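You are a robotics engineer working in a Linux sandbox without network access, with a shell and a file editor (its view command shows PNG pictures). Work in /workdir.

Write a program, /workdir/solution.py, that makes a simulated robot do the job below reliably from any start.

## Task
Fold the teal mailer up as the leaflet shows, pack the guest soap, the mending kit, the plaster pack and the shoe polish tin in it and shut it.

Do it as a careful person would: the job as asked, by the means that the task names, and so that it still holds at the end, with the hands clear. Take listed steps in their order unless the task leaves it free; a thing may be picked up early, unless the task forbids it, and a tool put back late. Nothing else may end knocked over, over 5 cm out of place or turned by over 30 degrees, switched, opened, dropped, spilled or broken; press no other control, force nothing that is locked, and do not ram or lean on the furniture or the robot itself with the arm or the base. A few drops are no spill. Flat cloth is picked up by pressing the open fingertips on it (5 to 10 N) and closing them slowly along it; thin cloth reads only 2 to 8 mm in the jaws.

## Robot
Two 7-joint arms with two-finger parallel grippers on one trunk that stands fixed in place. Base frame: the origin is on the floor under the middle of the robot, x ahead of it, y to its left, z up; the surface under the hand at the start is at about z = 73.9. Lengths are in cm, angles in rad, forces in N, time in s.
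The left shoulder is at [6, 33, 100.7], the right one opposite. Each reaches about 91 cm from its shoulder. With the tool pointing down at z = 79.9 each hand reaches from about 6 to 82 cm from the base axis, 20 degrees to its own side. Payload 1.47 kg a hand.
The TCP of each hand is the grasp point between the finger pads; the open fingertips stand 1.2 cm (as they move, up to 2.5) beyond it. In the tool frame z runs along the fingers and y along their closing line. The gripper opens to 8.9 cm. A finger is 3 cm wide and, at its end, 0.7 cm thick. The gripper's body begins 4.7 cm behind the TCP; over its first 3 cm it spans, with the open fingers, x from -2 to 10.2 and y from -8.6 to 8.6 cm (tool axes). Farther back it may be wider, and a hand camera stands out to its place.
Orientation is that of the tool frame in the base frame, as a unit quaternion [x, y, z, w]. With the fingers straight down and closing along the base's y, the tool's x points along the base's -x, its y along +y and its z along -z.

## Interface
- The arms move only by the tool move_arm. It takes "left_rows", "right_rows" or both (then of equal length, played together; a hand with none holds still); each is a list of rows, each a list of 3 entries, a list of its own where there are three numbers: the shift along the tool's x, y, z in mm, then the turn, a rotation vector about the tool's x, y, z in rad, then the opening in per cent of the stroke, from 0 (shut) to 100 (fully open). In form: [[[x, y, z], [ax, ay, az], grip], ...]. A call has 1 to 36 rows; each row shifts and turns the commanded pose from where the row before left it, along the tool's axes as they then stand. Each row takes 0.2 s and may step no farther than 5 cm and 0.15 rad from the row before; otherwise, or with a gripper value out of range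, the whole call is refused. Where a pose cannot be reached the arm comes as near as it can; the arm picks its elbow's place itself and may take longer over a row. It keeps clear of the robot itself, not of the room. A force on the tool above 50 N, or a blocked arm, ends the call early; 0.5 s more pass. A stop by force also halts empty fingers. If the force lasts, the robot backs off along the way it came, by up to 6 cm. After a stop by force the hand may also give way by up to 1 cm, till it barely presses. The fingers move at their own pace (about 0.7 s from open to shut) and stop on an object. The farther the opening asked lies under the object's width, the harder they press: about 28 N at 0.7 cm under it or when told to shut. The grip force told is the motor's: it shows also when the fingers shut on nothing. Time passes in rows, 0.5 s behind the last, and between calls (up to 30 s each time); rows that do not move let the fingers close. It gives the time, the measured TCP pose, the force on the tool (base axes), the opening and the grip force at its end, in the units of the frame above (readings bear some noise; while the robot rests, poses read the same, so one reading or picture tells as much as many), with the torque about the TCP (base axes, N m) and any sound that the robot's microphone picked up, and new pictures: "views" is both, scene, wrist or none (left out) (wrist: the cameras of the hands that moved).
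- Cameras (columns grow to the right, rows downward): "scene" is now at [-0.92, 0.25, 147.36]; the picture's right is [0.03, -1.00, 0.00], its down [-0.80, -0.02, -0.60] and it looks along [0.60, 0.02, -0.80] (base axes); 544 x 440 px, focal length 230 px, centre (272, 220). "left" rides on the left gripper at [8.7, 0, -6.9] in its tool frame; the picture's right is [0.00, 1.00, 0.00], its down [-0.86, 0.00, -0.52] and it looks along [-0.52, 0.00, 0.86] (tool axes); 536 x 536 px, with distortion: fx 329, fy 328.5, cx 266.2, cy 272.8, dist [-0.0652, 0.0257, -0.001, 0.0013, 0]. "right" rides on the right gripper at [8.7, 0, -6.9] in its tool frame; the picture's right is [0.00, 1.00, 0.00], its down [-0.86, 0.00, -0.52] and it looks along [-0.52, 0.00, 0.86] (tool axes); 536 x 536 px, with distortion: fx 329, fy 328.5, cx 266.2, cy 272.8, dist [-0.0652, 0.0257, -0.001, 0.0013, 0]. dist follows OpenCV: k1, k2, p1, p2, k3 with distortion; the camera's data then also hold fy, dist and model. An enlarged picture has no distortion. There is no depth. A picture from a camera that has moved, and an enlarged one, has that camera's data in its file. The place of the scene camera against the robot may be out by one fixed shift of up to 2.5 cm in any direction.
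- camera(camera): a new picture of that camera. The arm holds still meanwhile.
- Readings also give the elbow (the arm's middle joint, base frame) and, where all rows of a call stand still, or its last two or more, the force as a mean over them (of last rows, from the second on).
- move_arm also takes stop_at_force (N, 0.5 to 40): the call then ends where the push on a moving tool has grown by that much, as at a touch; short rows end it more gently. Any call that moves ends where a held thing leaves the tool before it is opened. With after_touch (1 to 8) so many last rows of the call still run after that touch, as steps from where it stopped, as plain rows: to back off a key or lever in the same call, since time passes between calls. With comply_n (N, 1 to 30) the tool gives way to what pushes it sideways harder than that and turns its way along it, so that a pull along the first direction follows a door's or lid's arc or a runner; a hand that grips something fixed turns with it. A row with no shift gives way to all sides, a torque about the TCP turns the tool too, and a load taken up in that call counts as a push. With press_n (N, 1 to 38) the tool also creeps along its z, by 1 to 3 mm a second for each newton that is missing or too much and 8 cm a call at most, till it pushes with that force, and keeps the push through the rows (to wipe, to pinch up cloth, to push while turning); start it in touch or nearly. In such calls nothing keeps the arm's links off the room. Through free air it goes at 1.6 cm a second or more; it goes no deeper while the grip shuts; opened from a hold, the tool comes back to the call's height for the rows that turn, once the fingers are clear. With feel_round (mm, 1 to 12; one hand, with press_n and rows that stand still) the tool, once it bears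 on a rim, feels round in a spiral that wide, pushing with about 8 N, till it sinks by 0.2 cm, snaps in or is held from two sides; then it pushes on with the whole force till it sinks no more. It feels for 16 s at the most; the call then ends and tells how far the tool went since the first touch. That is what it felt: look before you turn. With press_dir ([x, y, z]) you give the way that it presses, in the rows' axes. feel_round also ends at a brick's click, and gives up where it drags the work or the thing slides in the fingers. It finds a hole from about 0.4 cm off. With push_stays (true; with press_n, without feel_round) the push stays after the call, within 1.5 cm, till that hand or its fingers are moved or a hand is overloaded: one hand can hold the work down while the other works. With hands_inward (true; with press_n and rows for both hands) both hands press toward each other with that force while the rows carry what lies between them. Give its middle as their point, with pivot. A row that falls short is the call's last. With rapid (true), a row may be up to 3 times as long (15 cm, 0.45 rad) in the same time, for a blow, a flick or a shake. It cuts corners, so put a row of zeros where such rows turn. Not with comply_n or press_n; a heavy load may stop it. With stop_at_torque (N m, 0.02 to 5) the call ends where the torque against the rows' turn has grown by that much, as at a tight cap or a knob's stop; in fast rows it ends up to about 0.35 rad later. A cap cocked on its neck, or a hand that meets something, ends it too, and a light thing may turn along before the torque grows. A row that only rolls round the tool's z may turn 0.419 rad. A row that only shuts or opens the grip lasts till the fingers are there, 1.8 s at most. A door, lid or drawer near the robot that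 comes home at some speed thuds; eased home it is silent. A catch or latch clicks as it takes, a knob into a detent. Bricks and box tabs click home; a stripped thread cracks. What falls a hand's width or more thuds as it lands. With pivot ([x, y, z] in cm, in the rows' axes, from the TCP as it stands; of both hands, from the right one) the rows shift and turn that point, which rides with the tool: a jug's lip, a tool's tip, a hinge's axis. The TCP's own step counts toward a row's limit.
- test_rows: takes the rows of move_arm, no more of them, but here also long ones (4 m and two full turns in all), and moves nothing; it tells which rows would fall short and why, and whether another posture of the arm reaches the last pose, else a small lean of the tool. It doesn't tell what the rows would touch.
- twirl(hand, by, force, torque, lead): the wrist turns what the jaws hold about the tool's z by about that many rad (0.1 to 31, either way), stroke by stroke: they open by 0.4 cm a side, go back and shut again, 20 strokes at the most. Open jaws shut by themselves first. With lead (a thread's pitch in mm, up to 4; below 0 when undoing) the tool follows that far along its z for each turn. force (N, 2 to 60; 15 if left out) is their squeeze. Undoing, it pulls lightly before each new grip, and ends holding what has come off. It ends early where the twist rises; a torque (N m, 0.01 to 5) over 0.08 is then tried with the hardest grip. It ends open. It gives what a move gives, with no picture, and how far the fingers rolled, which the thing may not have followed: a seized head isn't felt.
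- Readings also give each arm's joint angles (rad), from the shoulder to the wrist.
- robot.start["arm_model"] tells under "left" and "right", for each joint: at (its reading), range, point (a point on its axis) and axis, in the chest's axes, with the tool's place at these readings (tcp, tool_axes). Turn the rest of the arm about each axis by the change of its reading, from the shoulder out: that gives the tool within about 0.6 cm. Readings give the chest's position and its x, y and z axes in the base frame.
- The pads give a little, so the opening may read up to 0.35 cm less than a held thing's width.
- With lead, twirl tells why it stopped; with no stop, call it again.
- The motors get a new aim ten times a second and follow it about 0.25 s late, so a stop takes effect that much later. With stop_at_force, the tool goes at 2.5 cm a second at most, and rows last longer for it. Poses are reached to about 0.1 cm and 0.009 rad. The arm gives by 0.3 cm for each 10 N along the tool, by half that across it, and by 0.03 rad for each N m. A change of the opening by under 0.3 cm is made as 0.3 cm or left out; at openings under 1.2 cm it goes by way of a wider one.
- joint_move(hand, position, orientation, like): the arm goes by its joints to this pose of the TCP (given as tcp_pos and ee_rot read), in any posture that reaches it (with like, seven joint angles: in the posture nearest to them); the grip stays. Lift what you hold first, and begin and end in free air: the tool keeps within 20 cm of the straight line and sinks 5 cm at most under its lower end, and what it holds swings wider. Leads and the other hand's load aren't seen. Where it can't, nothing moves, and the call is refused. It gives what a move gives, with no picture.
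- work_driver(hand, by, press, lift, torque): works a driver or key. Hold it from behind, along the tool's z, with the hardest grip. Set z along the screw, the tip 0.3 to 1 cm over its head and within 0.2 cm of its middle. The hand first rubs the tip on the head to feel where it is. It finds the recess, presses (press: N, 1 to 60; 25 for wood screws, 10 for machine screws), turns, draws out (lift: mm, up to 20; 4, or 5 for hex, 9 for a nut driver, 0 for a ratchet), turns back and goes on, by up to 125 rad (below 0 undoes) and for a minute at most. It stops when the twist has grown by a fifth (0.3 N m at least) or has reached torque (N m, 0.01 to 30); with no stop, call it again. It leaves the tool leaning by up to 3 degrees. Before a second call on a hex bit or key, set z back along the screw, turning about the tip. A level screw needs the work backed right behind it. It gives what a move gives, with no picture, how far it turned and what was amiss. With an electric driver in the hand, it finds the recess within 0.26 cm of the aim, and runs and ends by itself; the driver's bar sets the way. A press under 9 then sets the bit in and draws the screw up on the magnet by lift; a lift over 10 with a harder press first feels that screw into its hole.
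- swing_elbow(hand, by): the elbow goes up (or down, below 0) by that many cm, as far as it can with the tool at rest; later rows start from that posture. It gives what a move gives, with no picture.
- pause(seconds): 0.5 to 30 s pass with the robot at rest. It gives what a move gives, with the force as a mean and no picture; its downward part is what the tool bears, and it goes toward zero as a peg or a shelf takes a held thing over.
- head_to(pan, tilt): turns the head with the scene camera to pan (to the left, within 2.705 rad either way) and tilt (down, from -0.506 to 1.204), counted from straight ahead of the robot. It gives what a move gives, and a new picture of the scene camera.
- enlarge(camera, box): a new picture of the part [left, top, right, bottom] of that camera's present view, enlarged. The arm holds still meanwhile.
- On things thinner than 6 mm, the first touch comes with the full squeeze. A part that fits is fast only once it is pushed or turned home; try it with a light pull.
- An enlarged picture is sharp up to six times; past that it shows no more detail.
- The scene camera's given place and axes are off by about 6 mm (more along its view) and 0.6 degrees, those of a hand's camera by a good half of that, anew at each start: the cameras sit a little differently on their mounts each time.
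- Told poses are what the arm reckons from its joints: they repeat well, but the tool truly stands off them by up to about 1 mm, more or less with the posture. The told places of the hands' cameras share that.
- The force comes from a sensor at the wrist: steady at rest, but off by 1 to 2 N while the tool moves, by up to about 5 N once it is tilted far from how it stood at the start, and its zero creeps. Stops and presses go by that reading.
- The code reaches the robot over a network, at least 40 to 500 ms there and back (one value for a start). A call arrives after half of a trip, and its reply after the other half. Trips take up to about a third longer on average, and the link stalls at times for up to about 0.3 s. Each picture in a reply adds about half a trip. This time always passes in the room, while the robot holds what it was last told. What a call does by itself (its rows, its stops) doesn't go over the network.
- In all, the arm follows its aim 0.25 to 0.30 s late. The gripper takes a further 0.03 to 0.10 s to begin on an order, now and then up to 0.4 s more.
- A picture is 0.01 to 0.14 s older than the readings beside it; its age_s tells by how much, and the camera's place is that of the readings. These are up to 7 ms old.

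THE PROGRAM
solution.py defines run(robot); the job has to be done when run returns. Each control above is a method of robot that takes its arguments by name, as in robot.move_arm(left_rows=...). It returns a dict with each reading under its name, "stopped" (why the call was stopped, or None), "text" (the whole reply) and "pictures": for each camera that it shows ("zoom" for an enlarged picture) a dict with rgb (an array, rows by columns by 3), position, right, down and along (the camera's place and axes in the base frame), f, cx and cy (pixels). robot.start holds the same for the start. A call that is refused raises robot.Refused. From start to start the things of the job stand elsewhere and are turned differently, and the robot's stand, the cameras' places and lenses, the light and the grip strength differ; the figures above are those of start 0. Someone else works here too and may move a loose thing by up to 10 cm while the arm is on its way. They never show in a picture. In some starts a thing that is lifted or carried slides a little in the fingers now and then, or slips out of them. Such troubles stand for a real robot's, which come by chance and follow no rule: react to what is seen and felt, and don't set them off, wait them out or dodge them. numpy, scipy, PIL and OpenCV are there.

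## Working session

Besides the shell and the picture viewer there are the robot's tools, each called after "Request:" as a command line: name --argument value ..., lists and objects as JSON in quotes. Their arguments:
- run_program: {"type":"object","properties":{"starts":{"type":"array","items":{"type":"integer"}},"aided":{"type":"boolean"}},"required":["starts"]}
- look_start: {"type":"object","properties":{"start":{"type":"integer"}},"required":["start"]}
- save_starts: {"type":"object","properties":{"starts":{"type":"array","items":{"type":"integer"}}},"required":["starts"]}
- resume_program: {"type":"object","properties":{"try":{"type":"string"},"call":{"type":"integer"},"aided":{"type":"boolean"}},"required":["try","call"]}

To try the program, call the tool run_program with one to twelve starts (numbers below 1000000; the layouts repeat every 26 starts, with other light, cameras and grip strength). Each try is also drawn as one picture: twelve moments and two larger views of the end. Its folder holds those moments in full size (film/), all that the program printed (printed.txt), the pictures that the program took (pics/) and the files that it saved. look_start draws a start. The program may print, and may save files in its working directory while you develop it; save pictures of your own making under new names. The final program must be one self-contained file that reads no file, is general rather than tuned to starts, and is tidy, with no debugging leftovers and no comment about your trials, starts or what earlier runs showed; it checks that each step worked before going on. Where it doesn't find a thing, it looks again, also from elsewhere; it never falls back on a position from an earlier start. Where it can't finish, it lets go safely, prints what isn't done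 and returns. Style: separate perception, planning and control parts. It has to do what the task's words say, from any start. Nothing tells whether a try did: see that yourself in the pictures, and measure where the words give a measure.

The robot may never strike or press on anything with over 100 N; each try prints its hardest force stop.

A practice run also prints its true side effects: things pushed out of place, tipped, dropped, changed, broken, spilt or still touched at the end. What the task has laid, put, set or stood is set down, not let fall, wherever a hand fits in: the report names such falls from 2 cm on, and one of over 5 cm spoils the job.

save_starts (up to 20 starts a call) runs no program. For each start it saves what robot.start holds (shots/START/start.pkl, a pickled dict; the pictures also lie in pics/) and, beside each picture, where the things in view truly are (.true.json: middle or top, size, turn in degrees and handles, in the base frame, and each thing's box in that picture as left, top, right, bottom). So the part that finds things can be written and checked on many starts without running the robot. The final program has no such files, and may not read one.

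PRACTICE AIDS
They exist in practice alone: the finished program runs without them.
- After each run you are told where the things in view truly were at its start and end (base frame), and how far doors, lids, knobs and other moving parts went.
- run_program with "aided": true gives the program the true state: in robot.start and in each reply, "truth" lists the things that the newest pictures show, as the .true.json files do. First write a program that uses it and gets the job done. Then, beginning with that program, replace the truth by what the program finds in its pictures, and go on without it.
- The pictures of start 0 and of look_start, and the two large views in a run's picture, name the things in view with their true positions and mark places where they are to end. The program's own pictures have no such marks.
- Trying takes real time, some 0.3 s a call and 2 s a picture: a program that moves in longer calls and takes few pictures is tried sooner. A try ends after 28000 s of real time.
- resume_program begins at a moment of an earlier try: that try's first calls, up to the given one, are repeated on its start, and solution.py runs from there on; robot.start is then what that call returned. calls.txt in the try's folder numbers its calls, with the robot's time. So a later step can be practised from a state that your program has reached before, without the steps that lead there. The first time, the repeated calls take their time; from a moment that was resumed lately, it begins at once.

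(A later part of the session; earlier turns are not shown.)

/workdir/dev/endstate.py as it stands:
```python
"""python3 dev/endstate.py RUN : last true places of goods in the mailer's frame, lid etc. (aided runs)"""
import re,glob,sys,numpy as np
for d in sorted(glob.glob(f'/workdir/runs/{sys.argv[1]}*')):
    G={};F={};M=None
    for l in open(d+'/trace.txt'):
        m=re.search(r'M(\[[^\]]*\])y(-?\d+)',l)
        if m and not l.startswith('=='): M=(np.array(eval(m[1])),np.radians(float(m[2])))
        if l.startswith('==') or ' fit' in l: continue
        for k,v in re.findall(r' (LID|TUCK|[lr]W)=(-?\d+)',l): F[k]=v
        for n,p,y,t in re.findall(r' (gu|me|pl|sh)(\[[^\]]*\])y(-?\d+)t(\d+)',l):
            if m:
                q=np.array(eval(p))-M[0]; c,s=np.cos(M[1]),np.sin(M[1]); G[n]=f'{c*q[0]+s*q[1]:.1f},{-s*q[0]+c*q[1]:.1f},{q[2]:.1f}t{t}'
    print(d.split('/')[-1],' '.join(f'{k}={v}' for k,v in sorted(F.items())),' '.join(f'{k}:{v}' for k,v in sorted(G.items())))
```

```bash
cd /workdir; python3 dev/endstate.py 054; cat src/10_geometry.py
```

```text
054_start41 LID=92 TUCK=88 lW=90 rW=91 gu:3.2,4.3,1.1t0 me:-2.2,3.9,1.0t0 pl:2.7,-3.9,1.0t0 sh:-1.9,-4.8,1.0t0
054_start43 LID=92 TUCK=88 lW=91 rW=91 gu:3.0,4.5,1.1t0 me:-2.2,4.2,1.0t0 pl:2.5,-3.7,1.0t0 sh:-2.1,-4.4,1.0t0
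054_start44 LID=91 TUCK=88 lW=91 rW=91 gu:2.9,4.6,1.1t0 me:-2.3,4.2,1.0t0 pl:2.6,-3.7,1.0t0 sh:-1.8,-4.5,1.0t0
054_start45 LID=92 TUCK=88 lW=90 rW=90 gu:2.8,4.5,1.1t0 me:-2.1,4.0,1.0t0 pl:3.1,-3.8,1.0t0 sh:-1.7,-4.5,1.0t0
054_start47 LID=92 TUCK=88 lW=91 rW=91 gu:3.1,4.6,1.0t0 me:-2.2,4.0,1.0t0 pl:2.8,-3.7,1.0t0 sh:-1.7,-4.3,1.0t0
054_start48 LID=92 TUCK=88 lW=92 rW=92 gu:3.0,4.4,1.1t0 me:-1.9,4.0,1.0t0 pl:3.2,-3.8,1.0t0 sh:-1.9,-4.5,1.0t0
054_start49 LID=92 TUCK=88 lW=92 rW=91 gu:2.9,4.4,1.0t0 me:-2.0,3.8,1.0t0 pl:2.6,-3.8,1.0t0 sh:-2.1,-4.5,1.0t0
054_start51 LID=92 TUCK=88 lW=92 rW=92 gu:3.0,4.5,1.1t0 me:-2.1,4.0,1.0t0 pl:2.8,-3.7,1.0t0 sh:-2.2,-4.6,1.0t0
"""Folds the teal mailer, packs four small goods in it and shuts it.

Lengths are in cm and angles in degrees unless a name says otherwise. The mailer's own frame has its
origin on the table under the middle of its floor, u toward the lid, v to the left and z up.
"""
import re
from contextlib import suppress
from dataclasses import dataclass, replace
from functools import partial
from itertools import product

import cv2
import numpy as np
from scipy import ndimage
from scipy.optimize import least_squares
from scipy.spatial.transform import Rotation

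# ======================================================================================================
# Geometry: the mailer, the hands and frames on the table
# ======================================================================================================

LEFT, RIGHT = 1, -1
HAND = {LEFT: "left", RIGHT: "right"}
UP = np.array([0.0, 0.0, 1.0])
SHOULDER = {hand: np.array([6.0, 33.0 * hand, 100.7]) for hand in HAND}
CARD = 0.3


def vec(*values):
    return np.array(values, float)


def unit(v):
    return np.asarray(v, float) / np.linalg.norm(v)


def turn(axis, degrees):
    return cv2.Rodrigues(np.asarray(axis, float) * np.radians(degrees))[0]


def bearing_of(v):
    return np.degrees(np.arctan2(v[1], v[0]))


def apart(a, b):
    """Distance on the level, between points or arrays of them."""
    return np.linalg.norm((np.asarray(a) - b)[..., :2], axis=-1)


def wrap(degrees, period=360.0):
    return (degrees + period / 2) % period - period / 2


@dataclass(frozen=True)
class Panel:
    """One stiff piece of the blank, as it lies flat: its crease and its outline in (u, v)."""
    parent: object
    crease: tuple
    axis: tuple
    outline: tuple


def _both_halves(half):
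    return tuple(half) + tuple((u, -v) for u, v in reversed(half))


def _cut_pattern():
    panels = {
        "floor": Panel(None, (5.4, 0), (0, 1), _both_halves([(-5.4, 9.58), (5.4, 9.58)])),
        "front": Panel("floor", (-5.4, 0), (0, 1), _both_halves(
            [(-10.45, 0.3), (-10.8, 0.85), (-11.45, 1.05), (-11.45, 9.24), (-5.4, 9.24)])),
        "back": Panel("floor", (5.4, 0), (0, -1), _both_halves([(5.4, 9.24), (11.52, 9.24)])),
        "lid": Panel("back", (11.52, 0), (0, -1), _both_halves([(11.52, 8.4), (21.96, 8.4)])),
        "tuck": Panel("lid", (21.96, 0), (0, -1), _both_halves(
            [(21.96, 7.9), (25.2, 7.9), (26.2, 7.6), (27.0, 6.8), (27.35, 5.7)])),
    }
    ear = [(5.7, 9.24), (5.7, 13.6), (6.1, 14.05), (9.8, 14.05), (11.1, 11.65), (11.3, 9.24)]
    wing = [(11.75, 8.4), (11.9, 9.4), (12.5, 10.6), (13.6, 11.8), (16.1, 13.55), (19.5, 13.55), (21.25, 8.4)]
    for side in (LEFT, RIGHT):
        for name, parent, crease, outline in (
                ("front ear", "front", 9.24, [(-u, v) for u, v in reversed(ear)]),
                ("back ear", "back", 9.24, ear),
                ("wing", "lid", 8.4, wing),
                ("outer", "floor", 9.58, [(-5.55, 9.58), (-5.55, 15.68), (5.55, 15.68), (5.55, 9.58)]),
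                ("top", ("outer", side), 15.68, [(-5.15, 15.68), (-5.15, 16.35), (5.15, 16.35), (5.15, 15.68)]),
                ("inner", ("top", side), 16.35, [(-5.15, 16.35), (-4.8, 22.05), (4.8, 22.05), (5.15, 16.35)])):
            points = tuple((u, side * v) for u, v in outline[::side])
            panels[name, side] = Panel(parent, (0, side * crease), (side, 0), points)
    return panels


def along(outline, step=0.4):
    """Points that follow a closed outline, and its outward normal at each."""
    corners = np.array(outline, float)
    sense = np.sign(cv2.contourArea(corners.astype(np.float32), oriented=True))
    points, normals = [], []
    for start, end in zip(corners, np.roll(corners, -1, axis=0)):
        count = int(np.linalg.norm(end - start) / step) + 1
        points += [start + (end - start) * (index + 0.5) / count for index in range(count)]
        normals += [unit((end - start)[::-1] * (1, -1)) * sense] * count
    return np.array(points), np.array(normals)


PANELS = _cut_pattern()
RIMS = {name: along(panel.outline) for name, panel in PANELS.items()}


def panel_frames(folds):
    """Rotation and shift that take each panel from the flat blank to where these crease angles put it."""
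    frames = {None: (np.eye(3), np.zeros(3))}
    for name, panel in PANELS.items():
        rot, shift = frames[panel.parent]
        bend = turn((*panel.axis, 0), folds.get(name, 0.0))
        crease = vec(*panel.crease, CARD / 2)
        frames[name] = rot @ bend, shift + rot @ (crease - bend @ crease)
    del frames[None]
    return frames


@dataclass(frozen=True)
class Pose:
    """A hand: the point midway between its fingertips, its tool axes and its opening."""
    tip: np.ndarray
    rot: np.ndarray
    width: float = 0.0

    @property
    def tcp(self):
        return self.tip - self.rot[:, 2] * finger_reach(self.width)

    @property
    def lowest(self):
        """The height of the lowest corner of the shut fingertips."""
        return self.tip[2] + np.min(SHUT_TIP @ self.rot[2])

    def shifted(self, by):
        return replace(self, tip=self.tip + by)

    def backed(self, by):
        return self.shifted(-self.rot[:, 2] * by)

    def opened(self, width):
        return replace(self, width=width)

    def turned(self, about, axis, degrees):
        rot = turn(axis, degrees)
        return replace(self, tip=about + rot @ (self.tip - about), rot=rot @ self.rot)


def finger_reach(width):
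    """How far the fingertips stand beyond the TCP; they swing on 5.5 cm links."""
    return np.sqrt(5.5 ** 2 - (width / 2 - 0.89) ** 2) - 3.0


def attitude(lean_x, lean_y, heading):
    """Tool axes with the wrist leaning so far toward x and y, and the camera on the side of the heading."""
    return turn((-lean_y, lean_x, 0), 1.0) @ turn(UP, heading) @ np.diag([1.0, -1.0, -1.0])


def lean_and_heading(pose, hand):
    """The reverse of attitude, with the heading inside the span that this hand's wrist can roll through."""
    back = -pose.rot[:, 2]
    lean = back[:2] / max(np.hypot(*back[:2]), 1e-9) * np.degrees(np.arccos(np.clip(back[2], -1, 1)))
    camera = turn((-lean[1], lean[0], 0), -1.0) @ pose.rot[:, 0]
    middle = bearing_of(pose.tip - SHOULDER[hand]) - 15.0 * hand
    return vec(*lean, middle + wrap(bearing_of(camera) - middle))


def wrist_joint(pose, toward):
    """It lies behind the tool and beside its axis, on the side where the arm comes from."""
    axis = pose.rot[:, 2]
    inward = toward - pose.tcp
    return pose.tcp - 24.7 * axis + 7.6 * unit(inward - axis * (inward @ axis))


def stretch(pose, hand):
    return np.linalg.norm(wrist_joint(pose, SHOULDER[hand]) - SHOULDER[hand])


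def hand_boxes(width):
    """Boxes in the tool frame that enclose a hand: its camera first, then its body, links and fingers."""
    half, tip = width / 2, finger_reach(width)
    boxes = [((3.7, 10.8), (-1.6, 1.6), (-13.0, -6.2)), ((-3.9, 3.9), (-5.1, 5.1), (-32.0, -4.7)),
             ((-6.2, -3.7), (-1.8, 1.8), (-13.0, -8.3))]
    for side in (1, -1):
        for thick, reach, rise, length in ((1.8, min(half + 5.4, 8.8), 5.4, 3), (1.8, half + 3, 4, 2), (1.6, half + 1.4, 0, 4)):
            boxes.append(((-thick, thick), sorted((side * half * (rise == 0), side * reach)), (tip - rise - length, tip - rise)))
    return np.array(boxes)


def hand_hulls(pose):
    return [np.array(list(product(*box))) @ pose.rot.T + pose.tcp for box in hand_boxes(pose.width) + (-0.15, 0.15)]


def forearm_hulls(pose, elbow):
    ball = 6.5 * np.array([unit(way) for way in product((-1, 0, 1), repeat=3) if any(way)])
    return [middle + ball for middle in np.linspace(wrist_joint(pose, elbow), elbow, 7)]


def hand_meets(pose, points):
    """Whether any of the points lies in the hand, or in its way as it comes along its axis."""
    local, boxes = ((points - pose.tcp) @ pose.rot)[:, None], hand_boxes(pose.width)
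    return bool(np.any(np.all((local < boxes[..., 1]) & (local > boxes[..., 0] - (0, 0, 8)), axis=-1)))


SHUT_TIP = np.array([(a * x, b * y, z) for x, y, z in ((1.5, 0.65, 0.0), (0.6, 1.3, -0.85))
                     for a in (1, -1) for b in (1, -1)])


@dataclass(frozen=True)
class Site:
    """A frame on the table. With side = RIGHT it is mirrored, so that v counts outward on that side."""
    origin: np.ndarray
    yaw: float
    side: int = LEFT

    def on(self, side):
        return replace(self, side=side)

    def direction(self, u, v, z):
        return turn(UP, self.yaw) @ vec(u, self.side * v, z)

    def point(self, u, v, z):
        return self.origin + self.direction(u, v, z)

    def local(self, point):
        return (np.asarray(point) - self.origin) @ turn(UP, self.yaw) * (1, self.side, 1)

    def rot(self, aim):
        lean_u, lean_v, heading = aim
        return turn(UP, self.yaw) @ attitude(lean_u, self.side * lean_v, self.side * heading)

    def pose(self, at, aim, width=0.0):
        return Pose(self.point(*at), self.rot(aim), width)

    def against(self, panel, spot, folds, aim, gap=0.0, inside=False):
        """Shut fingertips that touch a panel's outside (or inside) at a spot of the flat blank."""
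        rot, shift = panel_frames(folds)[panel]
        yaw = turn(UP, self.yaw)
        point = self.origin + yaw @ (rot @ vec(spot[0], self.side * spot[1], CARD * inside) + shift)
        normal = yaw @ rot[:, 2] * (1 if inside else -1)
        tool = self.rot(aim)
        return Pose(point + normal * (gap - np.min(SHUT_TIP @ tool.T @ normal)), tool)

    def pinching(self, panel, spot, folds, bearing, camera):
        """Jaws shut on a panel, with their tips at a spot of the flat blank.

        The wrist lies in the panel's plane, at a bearing from u toward v as the blank lies flat; the camera is
        a quarter turn further on (1) or back (-1).
        """
        rot, shift = panel_frames(folds)[panel]
        yaw = turn(UP, self.yaw)
        point = self.origin + yaw @ (rot @ vec(spot[0], self.side * spot[1], CARD / 2) + shift)
        wrist, lens = (yaw @ rot @ turn(UP, self.side * angle)[:, 0] for angle in (bearing, bearing + 90 * camera))
        return Pose(point, np.column_stack([lens, np.cross(lens, wrist), -wrist]))


@dataclass(frozen=True)
class Mailer:
    """Where the mailer lies and how far each crease is folded."""
    site: Site
    folds: dict

    @property
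    def walled(self):
        return all(self.folds.get(("outer", side), 0) > 80 for side in HAND)

    def moved(self, x, y, yaw):
        return replace(self, site=Site(self.site.origin + vec(x, y, 0), self.site.yaw + yaw))

    def refolded(self, changes):
        return replace(self, folds={**self.folds, **changes})

    def frames(self):
        yaw = turn(UP, self.site.yaw)
        return {name: (yaw @ rot, self.site.origin + yaw @ shift)
                for name, (rot, shift) in panel_frames(self.folds).items()}

    def faces(self, eye=UP * 1000):
        """The outline of each panel on the side that is turned to the eye."""
        return [np.insert(PANELS[name].outline, 2, CARD * ((eye - shift) @ rot[:, 2] > 0), axis=1) @ rot.T + shift
                for name, (rot, shift) in self.frames().items()]

    def cloud(self):
        """Points all over the card."""
        rings = [(np.insert(RIMS[name][0] * part + RIMS[name][0].mean(axis=0) * (1 - part), 2, CARD / 2, axis=1), frame)
                 for name, frame in self.frames().items() for part in (1.0, 0.65, 0.3)]
        return np.vstack([ring @ rot.T + shift for ring, (rot, shift) in rings])


@dataclass(frozen=True)
class Place(Site):
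    """The frame under a good, with u along it. After a fall the good may stand on its narrow side."""
    standing: bool = False


@dataclass(frozen=True)
class Good:
    """A thing to pack: its size, its colours with the least share of each, and the least sharpness of its edges."""
    name: str
    length: float
    breadth: float
    height: float
    colours: tuple
    sharpness: float = 0.3

    @property
    def round(self):
        return self.length == self.breadth

    def rims(self, place):
        """Points round the good's two broad faces, and the outward normal of its side at each."""
        u, v = self.length / 2, self.breadth / 2
        corners = [(u * np.cos(angle), v * np.sin(angle)) for angle in np.radians(range(0, 360, 15))]
        rim, outward = (np.insert(part, 2, 0, axis=1)
                        for part in along(corners if self.round else [(u, v), (-u, v), (-u, -v), (u, -v)], 0.3))
        rot = turn(UP, place.yaw) @ turn((1, 0, 0), 90 * place.standing)
        middle = place.origin + UP * (v if place.standing else self.height / 2)
        return middle + np.array([rim + UP * self.height * half for half in (-0.5, 0.5)]) @ rot.T, outward @ rot.T

    def cloud(self, place):
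        rims = self.rims(place)[0]
        return np.vstack([np.vstack(rims * part + rims.mean(axis=1, keepdims=True) * (1 - part)) for part in (1.1, 0.7, 0.3)])


# Colours are ranges of how much pinker, yellower and lighter than the table's wood something is.
WOOD = (-0.16, 0.12), (-0.1, 0.22), (-0.8, 0.45)
PINK = (0.23, 0.9), (-0.6, -0.1), (-1.0, 0.6)
YELLOW = (-2.0, -0.25), (0.25, 2.0), (-1.0, 0.6)
WHITE = (0.0, 0.23), (-0.6, -0.1), (-0.6, 0.9)
RED = (0.23, 2.0), (-0.6, 0.2), (-1.5, 0.6)
BLACK = (-0.4, 0.4), (-0.6, 0.3), (-4.0, -0.65)
GLARE = (0.0, 0.4), (-0.7, -0.1), (-1.0, 0.9)
SOAP = Good("guest soap", 5.6, 3.8, 1.8, ((PINK, 0.4),))
KIT = Good("mending kit", 6.2, 4.0, 1.7, ((YELLOW, 0.4),))
PLASTERS = Good("plaster pack", 6.4, 3.6, 1.7, ((WHITE, 0.3), (RED, 0.012)))
TIN = Good("shoe polish tin", 4.8, 4.8, 1.7, ((BLACK, 0.17), (GLARE, 0.0)), 0.48)
GOODS = SOAP, KIT, PLASTERS, TIN
```

```bash
cd /workdir && cat src/20_perception.py src/25_table.py
```

```text
# ======================================================================================================
# Perception: what the pictures show
# ======================================================================================================


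@dataclass(frozen=True)
class View:
    """A picture without distortion, its camera (axes: right, down, along) and where the hands and elbows stood."""
    camera: str
    rgb: np.ndarray
    position: np.ndarray
    axes: np.ndarray
    focal: np.ndarray
    centre: np.ndarray
    hands: dict
    elbows: dict

    @staticmethod
    def of(camera, picture, hands, elbows):
        focal, centre = vec(picture["f"], picture.get("fy", picture["f"])), vec(picture["cx"], picture["cy"]) - 0.5
        rgb = np.ascontiguousarray(picture["rgb"], np.uint8)
        if picture.get("dist") is not None:
            matrix = np.array([[focal[0], 0, centre[0]], [0, focal[1], centre[1]], [0, 0, 1]])
            rgb = cv2.undistort(rgb, matrix, vec(*picture["dist"]))
        axes = np.array([picture[name] for name in ("right", "down", "along")], float)
        return View(camera, rgb, vec(*picture["position"]), axes, focal, centre, hands, elbows)

    def corrected(self, error):
        """With the camera shifted and turned (cm and degrees, in its own axes) to where it truly sits."""
        return replace(self, position=self.position + error[:3] @ self.axes, axes=turn(error[3:], -1.0) @ self.axes)

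    def project(self, points):
        seen = (np.asarray(points) - self.position) @ self.axes.T
        return seen[..., :2] / np.maximum(seen[..., 2:], 0.5) * self.focal + self.centre

    def scale(self, point):
        """Pixels to the cm at this point."""
        return self.focal[0] / max((point - self.position) @ self.axes[2], 5.0)

    def hidden(self):
        """The pixels that the hands and forearms cover."""
        hulls = []
        for hand, pose in self.hands.items():
            parts = hand_hulls(pose) + forearm_hulls(pose, self.elbows[hand])
            in_front = [hull for hull in parts if np.mean((hull - self.position) @ self.axes[2]) > 3]
            hulls += hand_hulls(pose)[1:] if HAND[hand] == self.camera else in_front
        return fill(self.rgb.shape, [cv2.convexHull(self.project(hull).astype(np.float32)) for hull in hulls])

    def sample(self, image, points):
        pixels = self.project(points)
        return ndimage.map_coordinates(image, [pixels[..., 1], pixels[..., 0]], order=1, mode="nearest")


@dataclass(frozen=True)
class Plan:
    """A square grid on a level plane; rows run along x and columns along y."""
    middle: np.ndarray
    half: float
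    cell: float

    def points(self):
        ticks = np.arange(-self.half, self.half + 1e-6, self.cell)
        return self.middle + np.stack(np.broadcast_arrays(ticks[:, None], ticks[None, :], 0.0), axis=-1)

    def picture(self, view):
        pixels = view.project(self.points()).astype(np.float32)
        smooth = cv2.GaussianBlur(view.rgb, (0, 0), max(0.5, 0.4 * self.cell * view.scale(self.middle)))
        return cv2.remap(smooth, pixels, None, cv2.INTER_LINEAR)

    def share(self, view, mask):
        return cv2.remap(mask.astype(np.float32), view.project(self.points()).astype(np.float32), None, cv2.INTER_LINEAR)

    def cover(self, polygons):
        size = int(round(2 * self.half / self.cell)) + 1
        return fill((size, size), [(np.asarray(p) - self.middle + self.half)[:, 1::-1] / self.cell for p in polygons])


def fill(shape, polygons):
    mask = np.zeros(shape[:2], np.uint8)
    for polygon in polygons:
        cv2.fillPoly(mask, [np.round(polygon * 16).astype(np.int32)], 1, shift=4)
    return mask > 0


def depth_in(mask):
    return cv2.distanceTransform(mask.astype(np.uint8), cv2.DIST_L2, cv2.DIST_MASK_PRECISE)


def rim_distance(mask):
    """Pixels from the mask's rim, below zero inside it."""
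    return cv2.GaussianBlur(np.where(mask, 0.5 - depth_in(mask), np.minimum(depth_in(~mask), 999) - 0.5), (0, 0), 0.8)


def without_gaps(mask, radius):
    return depth_in(depth_in(~mask) <= radius) > radius


def teal_in(rgb):
    red, green, blue = np.moveaxis(cv2.GaussianBlur(rgb.astype(np.float32), (0, 0), 0.7), -1, 0)
    return (np.minimum(green, blue) - red) / (np.minimum(green, blue) + red + 24) > 0.13


def silhouette(view, mailer):
    return fill(view.rgb.shape, [view.project(face) for face in mailer.faces(view.position)])


class Outline:
    """Compares the rim of the teal in one view with that of a supposed mailer."""

    def __init__(self, view, mailer):
        self.scale = view.scale(mailer.site.origin)
        self.teal = without_gaps(teal_in(view.rgb), 0.3 * self.scale)
        self.distance = rim_distance(self.teal) / self.scale
        self.open = depth_in(np.pad(~view.hidden()[1:-1, 1:-1], 1))
        self.rim = {}

    def trace(self, view, mailer):
        """Picks the points of the panels that lie on the silhouette's rim; card that is seen edge-on shows no teal."""
        around = without_gaps(~without_gaps(silhouette(view, mailer), 0.4 * self.scale), 0.4 * self.scale)
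        off_rim = np.abs(rim_distance(around))
        for name, (rot, shift) in mailer.frames().items():
            points = np.insert(RIMS[name][0], 2, CARD * ((view.position - shift) @ rot[:, 2] > 0), axis=1)
            placed = points @ rot.T + shift
            self.rim[name] = points[(view.sample(self.open, placed) > 5) & (view.sample(off_rim, placed) < 1.4)]

    def gaps(self, view, mailer):
        points = [self.rim[name] @ rot.T + shift for name, (rot, shift) in mailer.frames().items()]
        return view.sample(self.distance, np.vstack(points))

    def match(self, view, mailer):
        """The share of the supposed rim that the picture bears out."""
        self.trace(view, mailer)
        gaps = np.abs(self.gaps(view, mailer))
        return np.sum(gaps < 0.15 + 1.5 / self.scale) / max(len(gaps), 80)


def spot_mailer(view, last, radius, swing):
    """A first idea of where the mailer is, from trying its shape at every place and turn this near to the last."""
    plan = Plan(last.site.origin, 80, 1.0)
    teal, near = teal_in(plan.picture(view)).astype(np.float32), apart(plan.points(), plan.middle) < radius
    best = (-np.inf, None)
    for yaw in last.site.yaw + np.arange(-swing, swing, 6):
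        rays = [face - view.position for face in Mailer(Site(plan.middle, yaw), last.folds).faces(view.position)]
        drop = (plan.middle - view.position)[2]
        shadow = replace(plan, half=45).cover([view.position + ray * drop / ray[:, 2:] for ray in rays])
        pattern = (2.0 * shadow - (depth_in(~shadow) < 4)).astype(np.float32)
        score = np.where(near, cv2.filter2D(teal, -1, pattern, borderType=cv2.BORDER_CONSTANT), -np.inf) - 0.4 * shadow.sum()
        if score.max() > best[0]:
            best = score.max(), Site(plan.points()[np.unravel_index(score.argmax(), score.shape)], yaw)
    return replace(last, site=best[1])


def tempered(gaps, slack):
    """Gaps for a least-squares fit, in which those well over the slack count for little."""
    return np.sign(gaps) * slack * np.sqrt(np.log1p((gaps / slack) ** 2))


def settle(misfits, start):
    return start + least_squares(lambda x: misfits(start + x), np.zeros(len(start)), ftol=1e-4, max_nfev=30).x


def fit_mailer(views, guess, creases=()):
    """Fits place, turn and the named creases to the views; also gives how well they then match."""
    outlines = [(Outline(view, guess), view) for view in views]

    def build(values):
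        angles = {name: np.clip(guess.folds.get(name, 0) + 8 * change, -25, 110) for name, change in zip(creases, values[3:])}
        return guess.moved(values[0], values[1], values[2] * 4).refolded(angles)

    def misfits(values, slack):
        gaps = [outline.gaps(view, build(values)) - 0.04 * blur for (outline, view), blur in zip(outlines, values[-len(views):])]
        return np.r_[tempered(np.concatenate(gaps), slack), 0.1 * values]

    values = np.zeros(3 + len(creases) + len(views))
    for slack in (1.5, 0.5, 0.2, 0.1):
        for outline, view in outlines:
            outline.trace(view, build(values))
        values = settle(partial(misfits, slack=slack), values)
    if np.hypot(*values[:2]) > 12 or abs(values[2]) > 10:
        return guess, 0.0
    return build(values), np.percentile([outline.match(view, build(values)) for outline, view in outlines], 75)


CAMERA_PLAY = {"scene": (1.5, 0.6), "left": (0.3, 0.35), "right": (0.3, 0.35)}


def calibrate(views, guess):
    """How each camera sits on its mount, such that all views agree on one flat blank; also that blank."""
    outlines = [Outline(view, guess) for view in views]
    play = np.repeat(list(CAMERA_PLAY.values()), 3, axis=1)

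    def build(values):
        errors = dict(zip(CAMERA_PLAY, values[3:21].reshape(3, 6) * play))
        return errors, guess.moved(*values[:3]), [view.corrected(errors[view.camera]) for view in views]

    def misfits(values, slack):
        _, blank, corrected = build(values)
        gaps = [outline.gaps(view, blank) - 0.1 * blur for outline, view, blur in zip(outlines, corrected, values[21:])]
        return np.r_[tempered(np.concatenate(gaps), slack), 0.2 * values[3:]]

    values = np.zeros(21 + len(views))
    for slack in (2.0, 0.6, 0.2, 0.1):
        _, blank, corrected = build(values)
        for outline, view in zip(outlines, corrected):
            outline.trace(view, blank)
        values = settle(partial(misfits, slack=slack), values)
    return build(values)[:2]


def tones_in(rgb):
    """How pink, yellow and light each pixel is. Red that is burnt out hides some of the pink."""
    red, green, blue = np.moveaxis(np.log(cv2.GaussianBlur(rgb.astype(np.float32), (0, 0), 0.7) + 12), -1, 0)
    burnt = (rgb[..., 0] > 247) * np.clip(2 * (blue - green), 0, 0.1)
    return np.dstack([red + blue - 2 * green + burnt, green - blue, green])


def wood_tone(views, around):
    """The tone that one camera gives to the table round a point."""
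    ring = [around + turn(UP, angle)[:, 0] * 30 for angle in range(0, 360, 20)]
    tones = np.vstack([tones_in(view.rgb)[fill(view.rgb.shape, [view.project(ring)]) & ~teal_in(view.rgb)
                                          & ~view.hidden()] for view in views])
    return np.median(tones[tones[:, 1] >= np.percentile(tones[:, 1], 35)], axis=0)


def coloured(view, wood, colour):
    low, high = np.transpose(colour)
    tones = tones_in(view.rgb) - wood[view.camera]
    return np.all((tones > low) & (tones < high), axis=-1) & ~teal_in(view.rgb) & ~view.hidden()


class Edges:
    """How sharply the colour changes across lines in a view; the border of a given patch counts as such a change."""

    def __init__(self, view, blur, *patch):
        image = cv2.GaussianBlur(np.dstack([np.log(view.rgb + 25.0), *patch]).astype(np.float32), (0, 0), blur)
        across, down = (cv2.Sobel(image, -1, *way, scale=blur / 3.2) for way in ((1, 0), (0, 1)))
        self.view = view
        self.tensor = [np.sum(part, axis=-1) for part in (across * across, across * down, down * down)]

    def strength(self, points, tangents):
        line = self.view.project(points + 0.1 * tangents) - self.view.project(points)
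        x, y = np.moveaxis(line / (np.linalg.norm(line, axis=-1, keepdims=True) + 1e-9), -1, 0)
        xx, xy, yy = (self.view.sample(part, points) for part in self.tensor)
        return np.sqrt(np.maximum(xx * y * y - 2 * xy * x * y + yy * x * x, 0))


def flap_angle(view, mailer, flap):
    """How far a flap is folded, from the cut edges that it turns to the camera."""
    edges = Edges(view, max(0.8, 0.15 * view.scale(mailer.site.origin)))
    panel, (rim, outward) = PANELS[flap], RIMS[flap]
    free = np.abs((rim - panel.crease) @ panel.axis[::-1]) > 1.0
    sharpness = {}
    for angle in range(-30, 136, 3):
        rot, shift = mailer.refolded({flap: angle}).frames()[flap]
        points, normals = np.insert(rim, 2, CARD / 2, axis=1) @ rot.T + shift, outward @ rot[:, :2].T
        weights = free * np.maximum(normals @ unit(view.position - points[0]), 0)
        sharpness[angle] = np.sqrt(edges.strength(points, np.cross(rot[:, 2], normals))) @ weights / (weights.sum() + 1)
    return max(sharpness, key=sharpness.get)


def wing_sticks_out(view, mailer):
    """Whether teal shows beside the lid, where a wing would be that is not folded in."""
    flat, askew, square = (silhouette(view, mailer.refolded({("wing", side): angle for side in HAND}))
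                           for angle in (0, 50, 90))
    scale = view.scale(mailer.site.origin)
    outside = (flat | askew) & (depth_in(~square) > 0.6 * scale) & ~view.hidden()
    return np.sum(outside & teal_in(view.rgb)) > 4 * scale ** 2


def patches(view, own, ground, around, radius):
    """The middles of the best few patches of a good's size that are ringed by ground, best first."""
    plan = Plan(around, radius + 6, 0.4)
    reach = np.linalg.norm(Plan(np.zeros(3), 6, plan.cell).points(), axis=-1)
    core, ring = ((part / part.sum()).astype(np.float32) for part in (reach < 2.3, (reach > 4.2) & (reach < 6)))
    points = plan.points()
    score = (cv2.filter2D(plan.share(view, own), -1, core - 2 * ring) * (apart(points, around) < radius)
             * cv2.filter2D(plan.share(view, ground), -1, ring) ** 2)
    while score.max() > 0.25:
        best = points[np.unravel_index(score.argmax(), score.shape)]
        score[apart(points, best) < 4] = 0
        yield best


def past_edge(view, edge):
    """The pixels that look past the table's front edge."""
    normal = view.axes @ np.cross(edge.direction(0, 1, 0), edge.origin - view.position)
    pixels = np.dstack(np.indices(view.rgb.shape[:2])[::-1])
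    return (pixels - view.centre) / view.focal @ normal[:2] + normal[2] > 0


def find_good(view, wood, edge, good, around, radius, alone=True):
    """The places within the radius of a point at which the view shows this good, on open ground if alone."""
    floor = past_edge(view, edge)
    ground = coloured(view, wood, WOOD) | teal_in(view.rgb) | floor | (not alone)
    masks = [coloured(view, wood, colour) & ~floor for colour, _ in good.colours]
    for own in np.logical_or.accumulate(masks):
        for middle in patches(view, own, ground, around + UP * 1.4, radius):
            rated = []
            for standing, credit in ((False, 1.0), (True, 0.6 if view.camera == "scene" else 0.9)):
                place, sharpness = fit_good(view, masks, good, Place(vec(*middle[:2], around[2]), 0.0, standing=standing))
                overlap = likeness(view, masks, good, place)
                if overlap > 0.45 and sharpness > good.sharpness:
                    rated.append((credit * overlap * sharpness, place))
            if rated:
                yield max(rated, key=lambda entry: entry[0])[1]


def likeness(view, masks, good, place):
    """How well the good's supposed silhouette and the pixels of its colours round there agree, from 0 to 1."""
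    corners = view.project(np.vstack(good.rims(place)[0])).astype(np.float32)
    supposed, own = fill(view.rgb.shape, [cv2.convexHull(corners)]), np.any(masks, axis=0)
    nearby = (depth_in(~supposed) < 2.0 * view.scale(place.origin)) & ~view.hidden()
    if any(np.sum(mask & supposed) < share * np.sum(supposed & nearby) for mask, (_, share) in zip(masks, good.colours)):
        return 0.0
    return np.sum(supposed & own) / max(np.sum((supposed | own) & nearby), 1)


def fit_good(view, masks, good, place):
    """The place near this one at which the good's edges lie best on edges in the picture, and how sharp those are."""
    to_eye, scale = unit(view.position - place.origin), view.scale(place.origin)
    own = without_gaps(np.any(masks, axis=0), max(1, round(0.2 * scale)))
    for step, turns, *patch in ((0.2, np.arange(-90, 90, 6.0), own), (0.05, np.arange(-6, 6.1, 1.0))):
        edges = Edges(view, max(0.8, 0.7 * step * scale), *patch)
        shifts = Plan(np.zeros(3), 6 * step, step).points().reshape(-1, 1, 3)
        tried = []
        for yaw in place.yaw + (turns[:1] if good.round and not place.standing else turns):
            rims, outward = good.rims(replace(place, yaw=yaw))
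            far, near = sorted(rims, key=lambda rim: rim[0] @ to_eye)
            side_seen = 0.5 * np.clip(4 * outward @ to_eye, 0, 1)
            score = sum(np.sqrt(edges.strength(rim + shifts, np.cross(near - far, outward))) @ weights
                        for rim, weights in ((near, 1 - side_seen), (far, side_seen))) / len(near)
            tried.append((score.max(), replace(place, origin=place.origin + shifts[score.argmax(), 0], yaw=yaw)))
        sharpness, place = max(tried, key=lambda entry: entry[0])
    return place, sharpness


def bare_table(views, wood, plan):
    return np.any([plan.share(view, coloured(view, wood, WOOD)) > 0.5 for view in views], axis=0)


def front_edge(views, wood, around):
    """A frame on the table's front edge with u across the table: the line along which the wood's yellow sets in."""
    plan, rise = Plan(around, 60, 0.25), 0
    for view in views:
        yellow = plan.share(view, tones_in(view.rgb)[..., 1])
        slope = np.array([ndimage.gaussian_filter(yellow, 2, order=order) for order in ((1, 0), (0, 1))])
        in_sight = depth_in(plan.share(view, ~view.hidden() & ~teal_in(view.rgb)) > 0.99) > 5
        by_wood = depth_in(~bare_table([view], wood, plan)) < 3
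        rise = rise + slope / np.maximum(np.hypot(*slope), 0.03) * (in_sight & by_wood)
    grid = np.array(np.meshgrid(np.arange(-48, 4, plan.cell), np.arange(-40, 41, 1.0), indexing="ij"))
    best = (12.0, None)
    for yaw in range(-70, 71):
        rot = turn(UP, yaw)[:2, :2]
        cells = (np.tensordot(rot, grid, 1) + plan.half) / plan.cell
        score = ndimage.map_coordinates(np.tensordot(rot[:, 0], rise, 1), cells, order=1).sum(axis=1)
        if score.max() > best[0]:
            best = score.max(), Site(Site(around, yaw).point(grid[0, score.argmax(), 0], 0, 0), yaw)
    return best[1]


@dataclass(frozen=True)
class Room:
    """For each cell of a plan, how far it is from the table's rim and from what stands on the table."""
    plan: Plan
    clearance: np.ndarray


def map_room(views, wood, blank, places):
    """The room on the table where the blank lies; the blank and the goods at these places count as room."""
    plan = Plan(blank.site.point(4, 0, 0), 80, 0.5)
    movable = [apart(plan.points(), place.origin) < 6 for place in places] + [plan.cover(blank.faces())]
    top = without_gaps(bare_table(views, wood, plan) | np.any(movable, axis=0), 2)
    pieces = ndimage.label(depth_in(top) > 8)[0]
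    return Room(plan, depth_in(top) * plan.cell * (pieces == pieces[len(top) // 2, len(top) // 2]))
```

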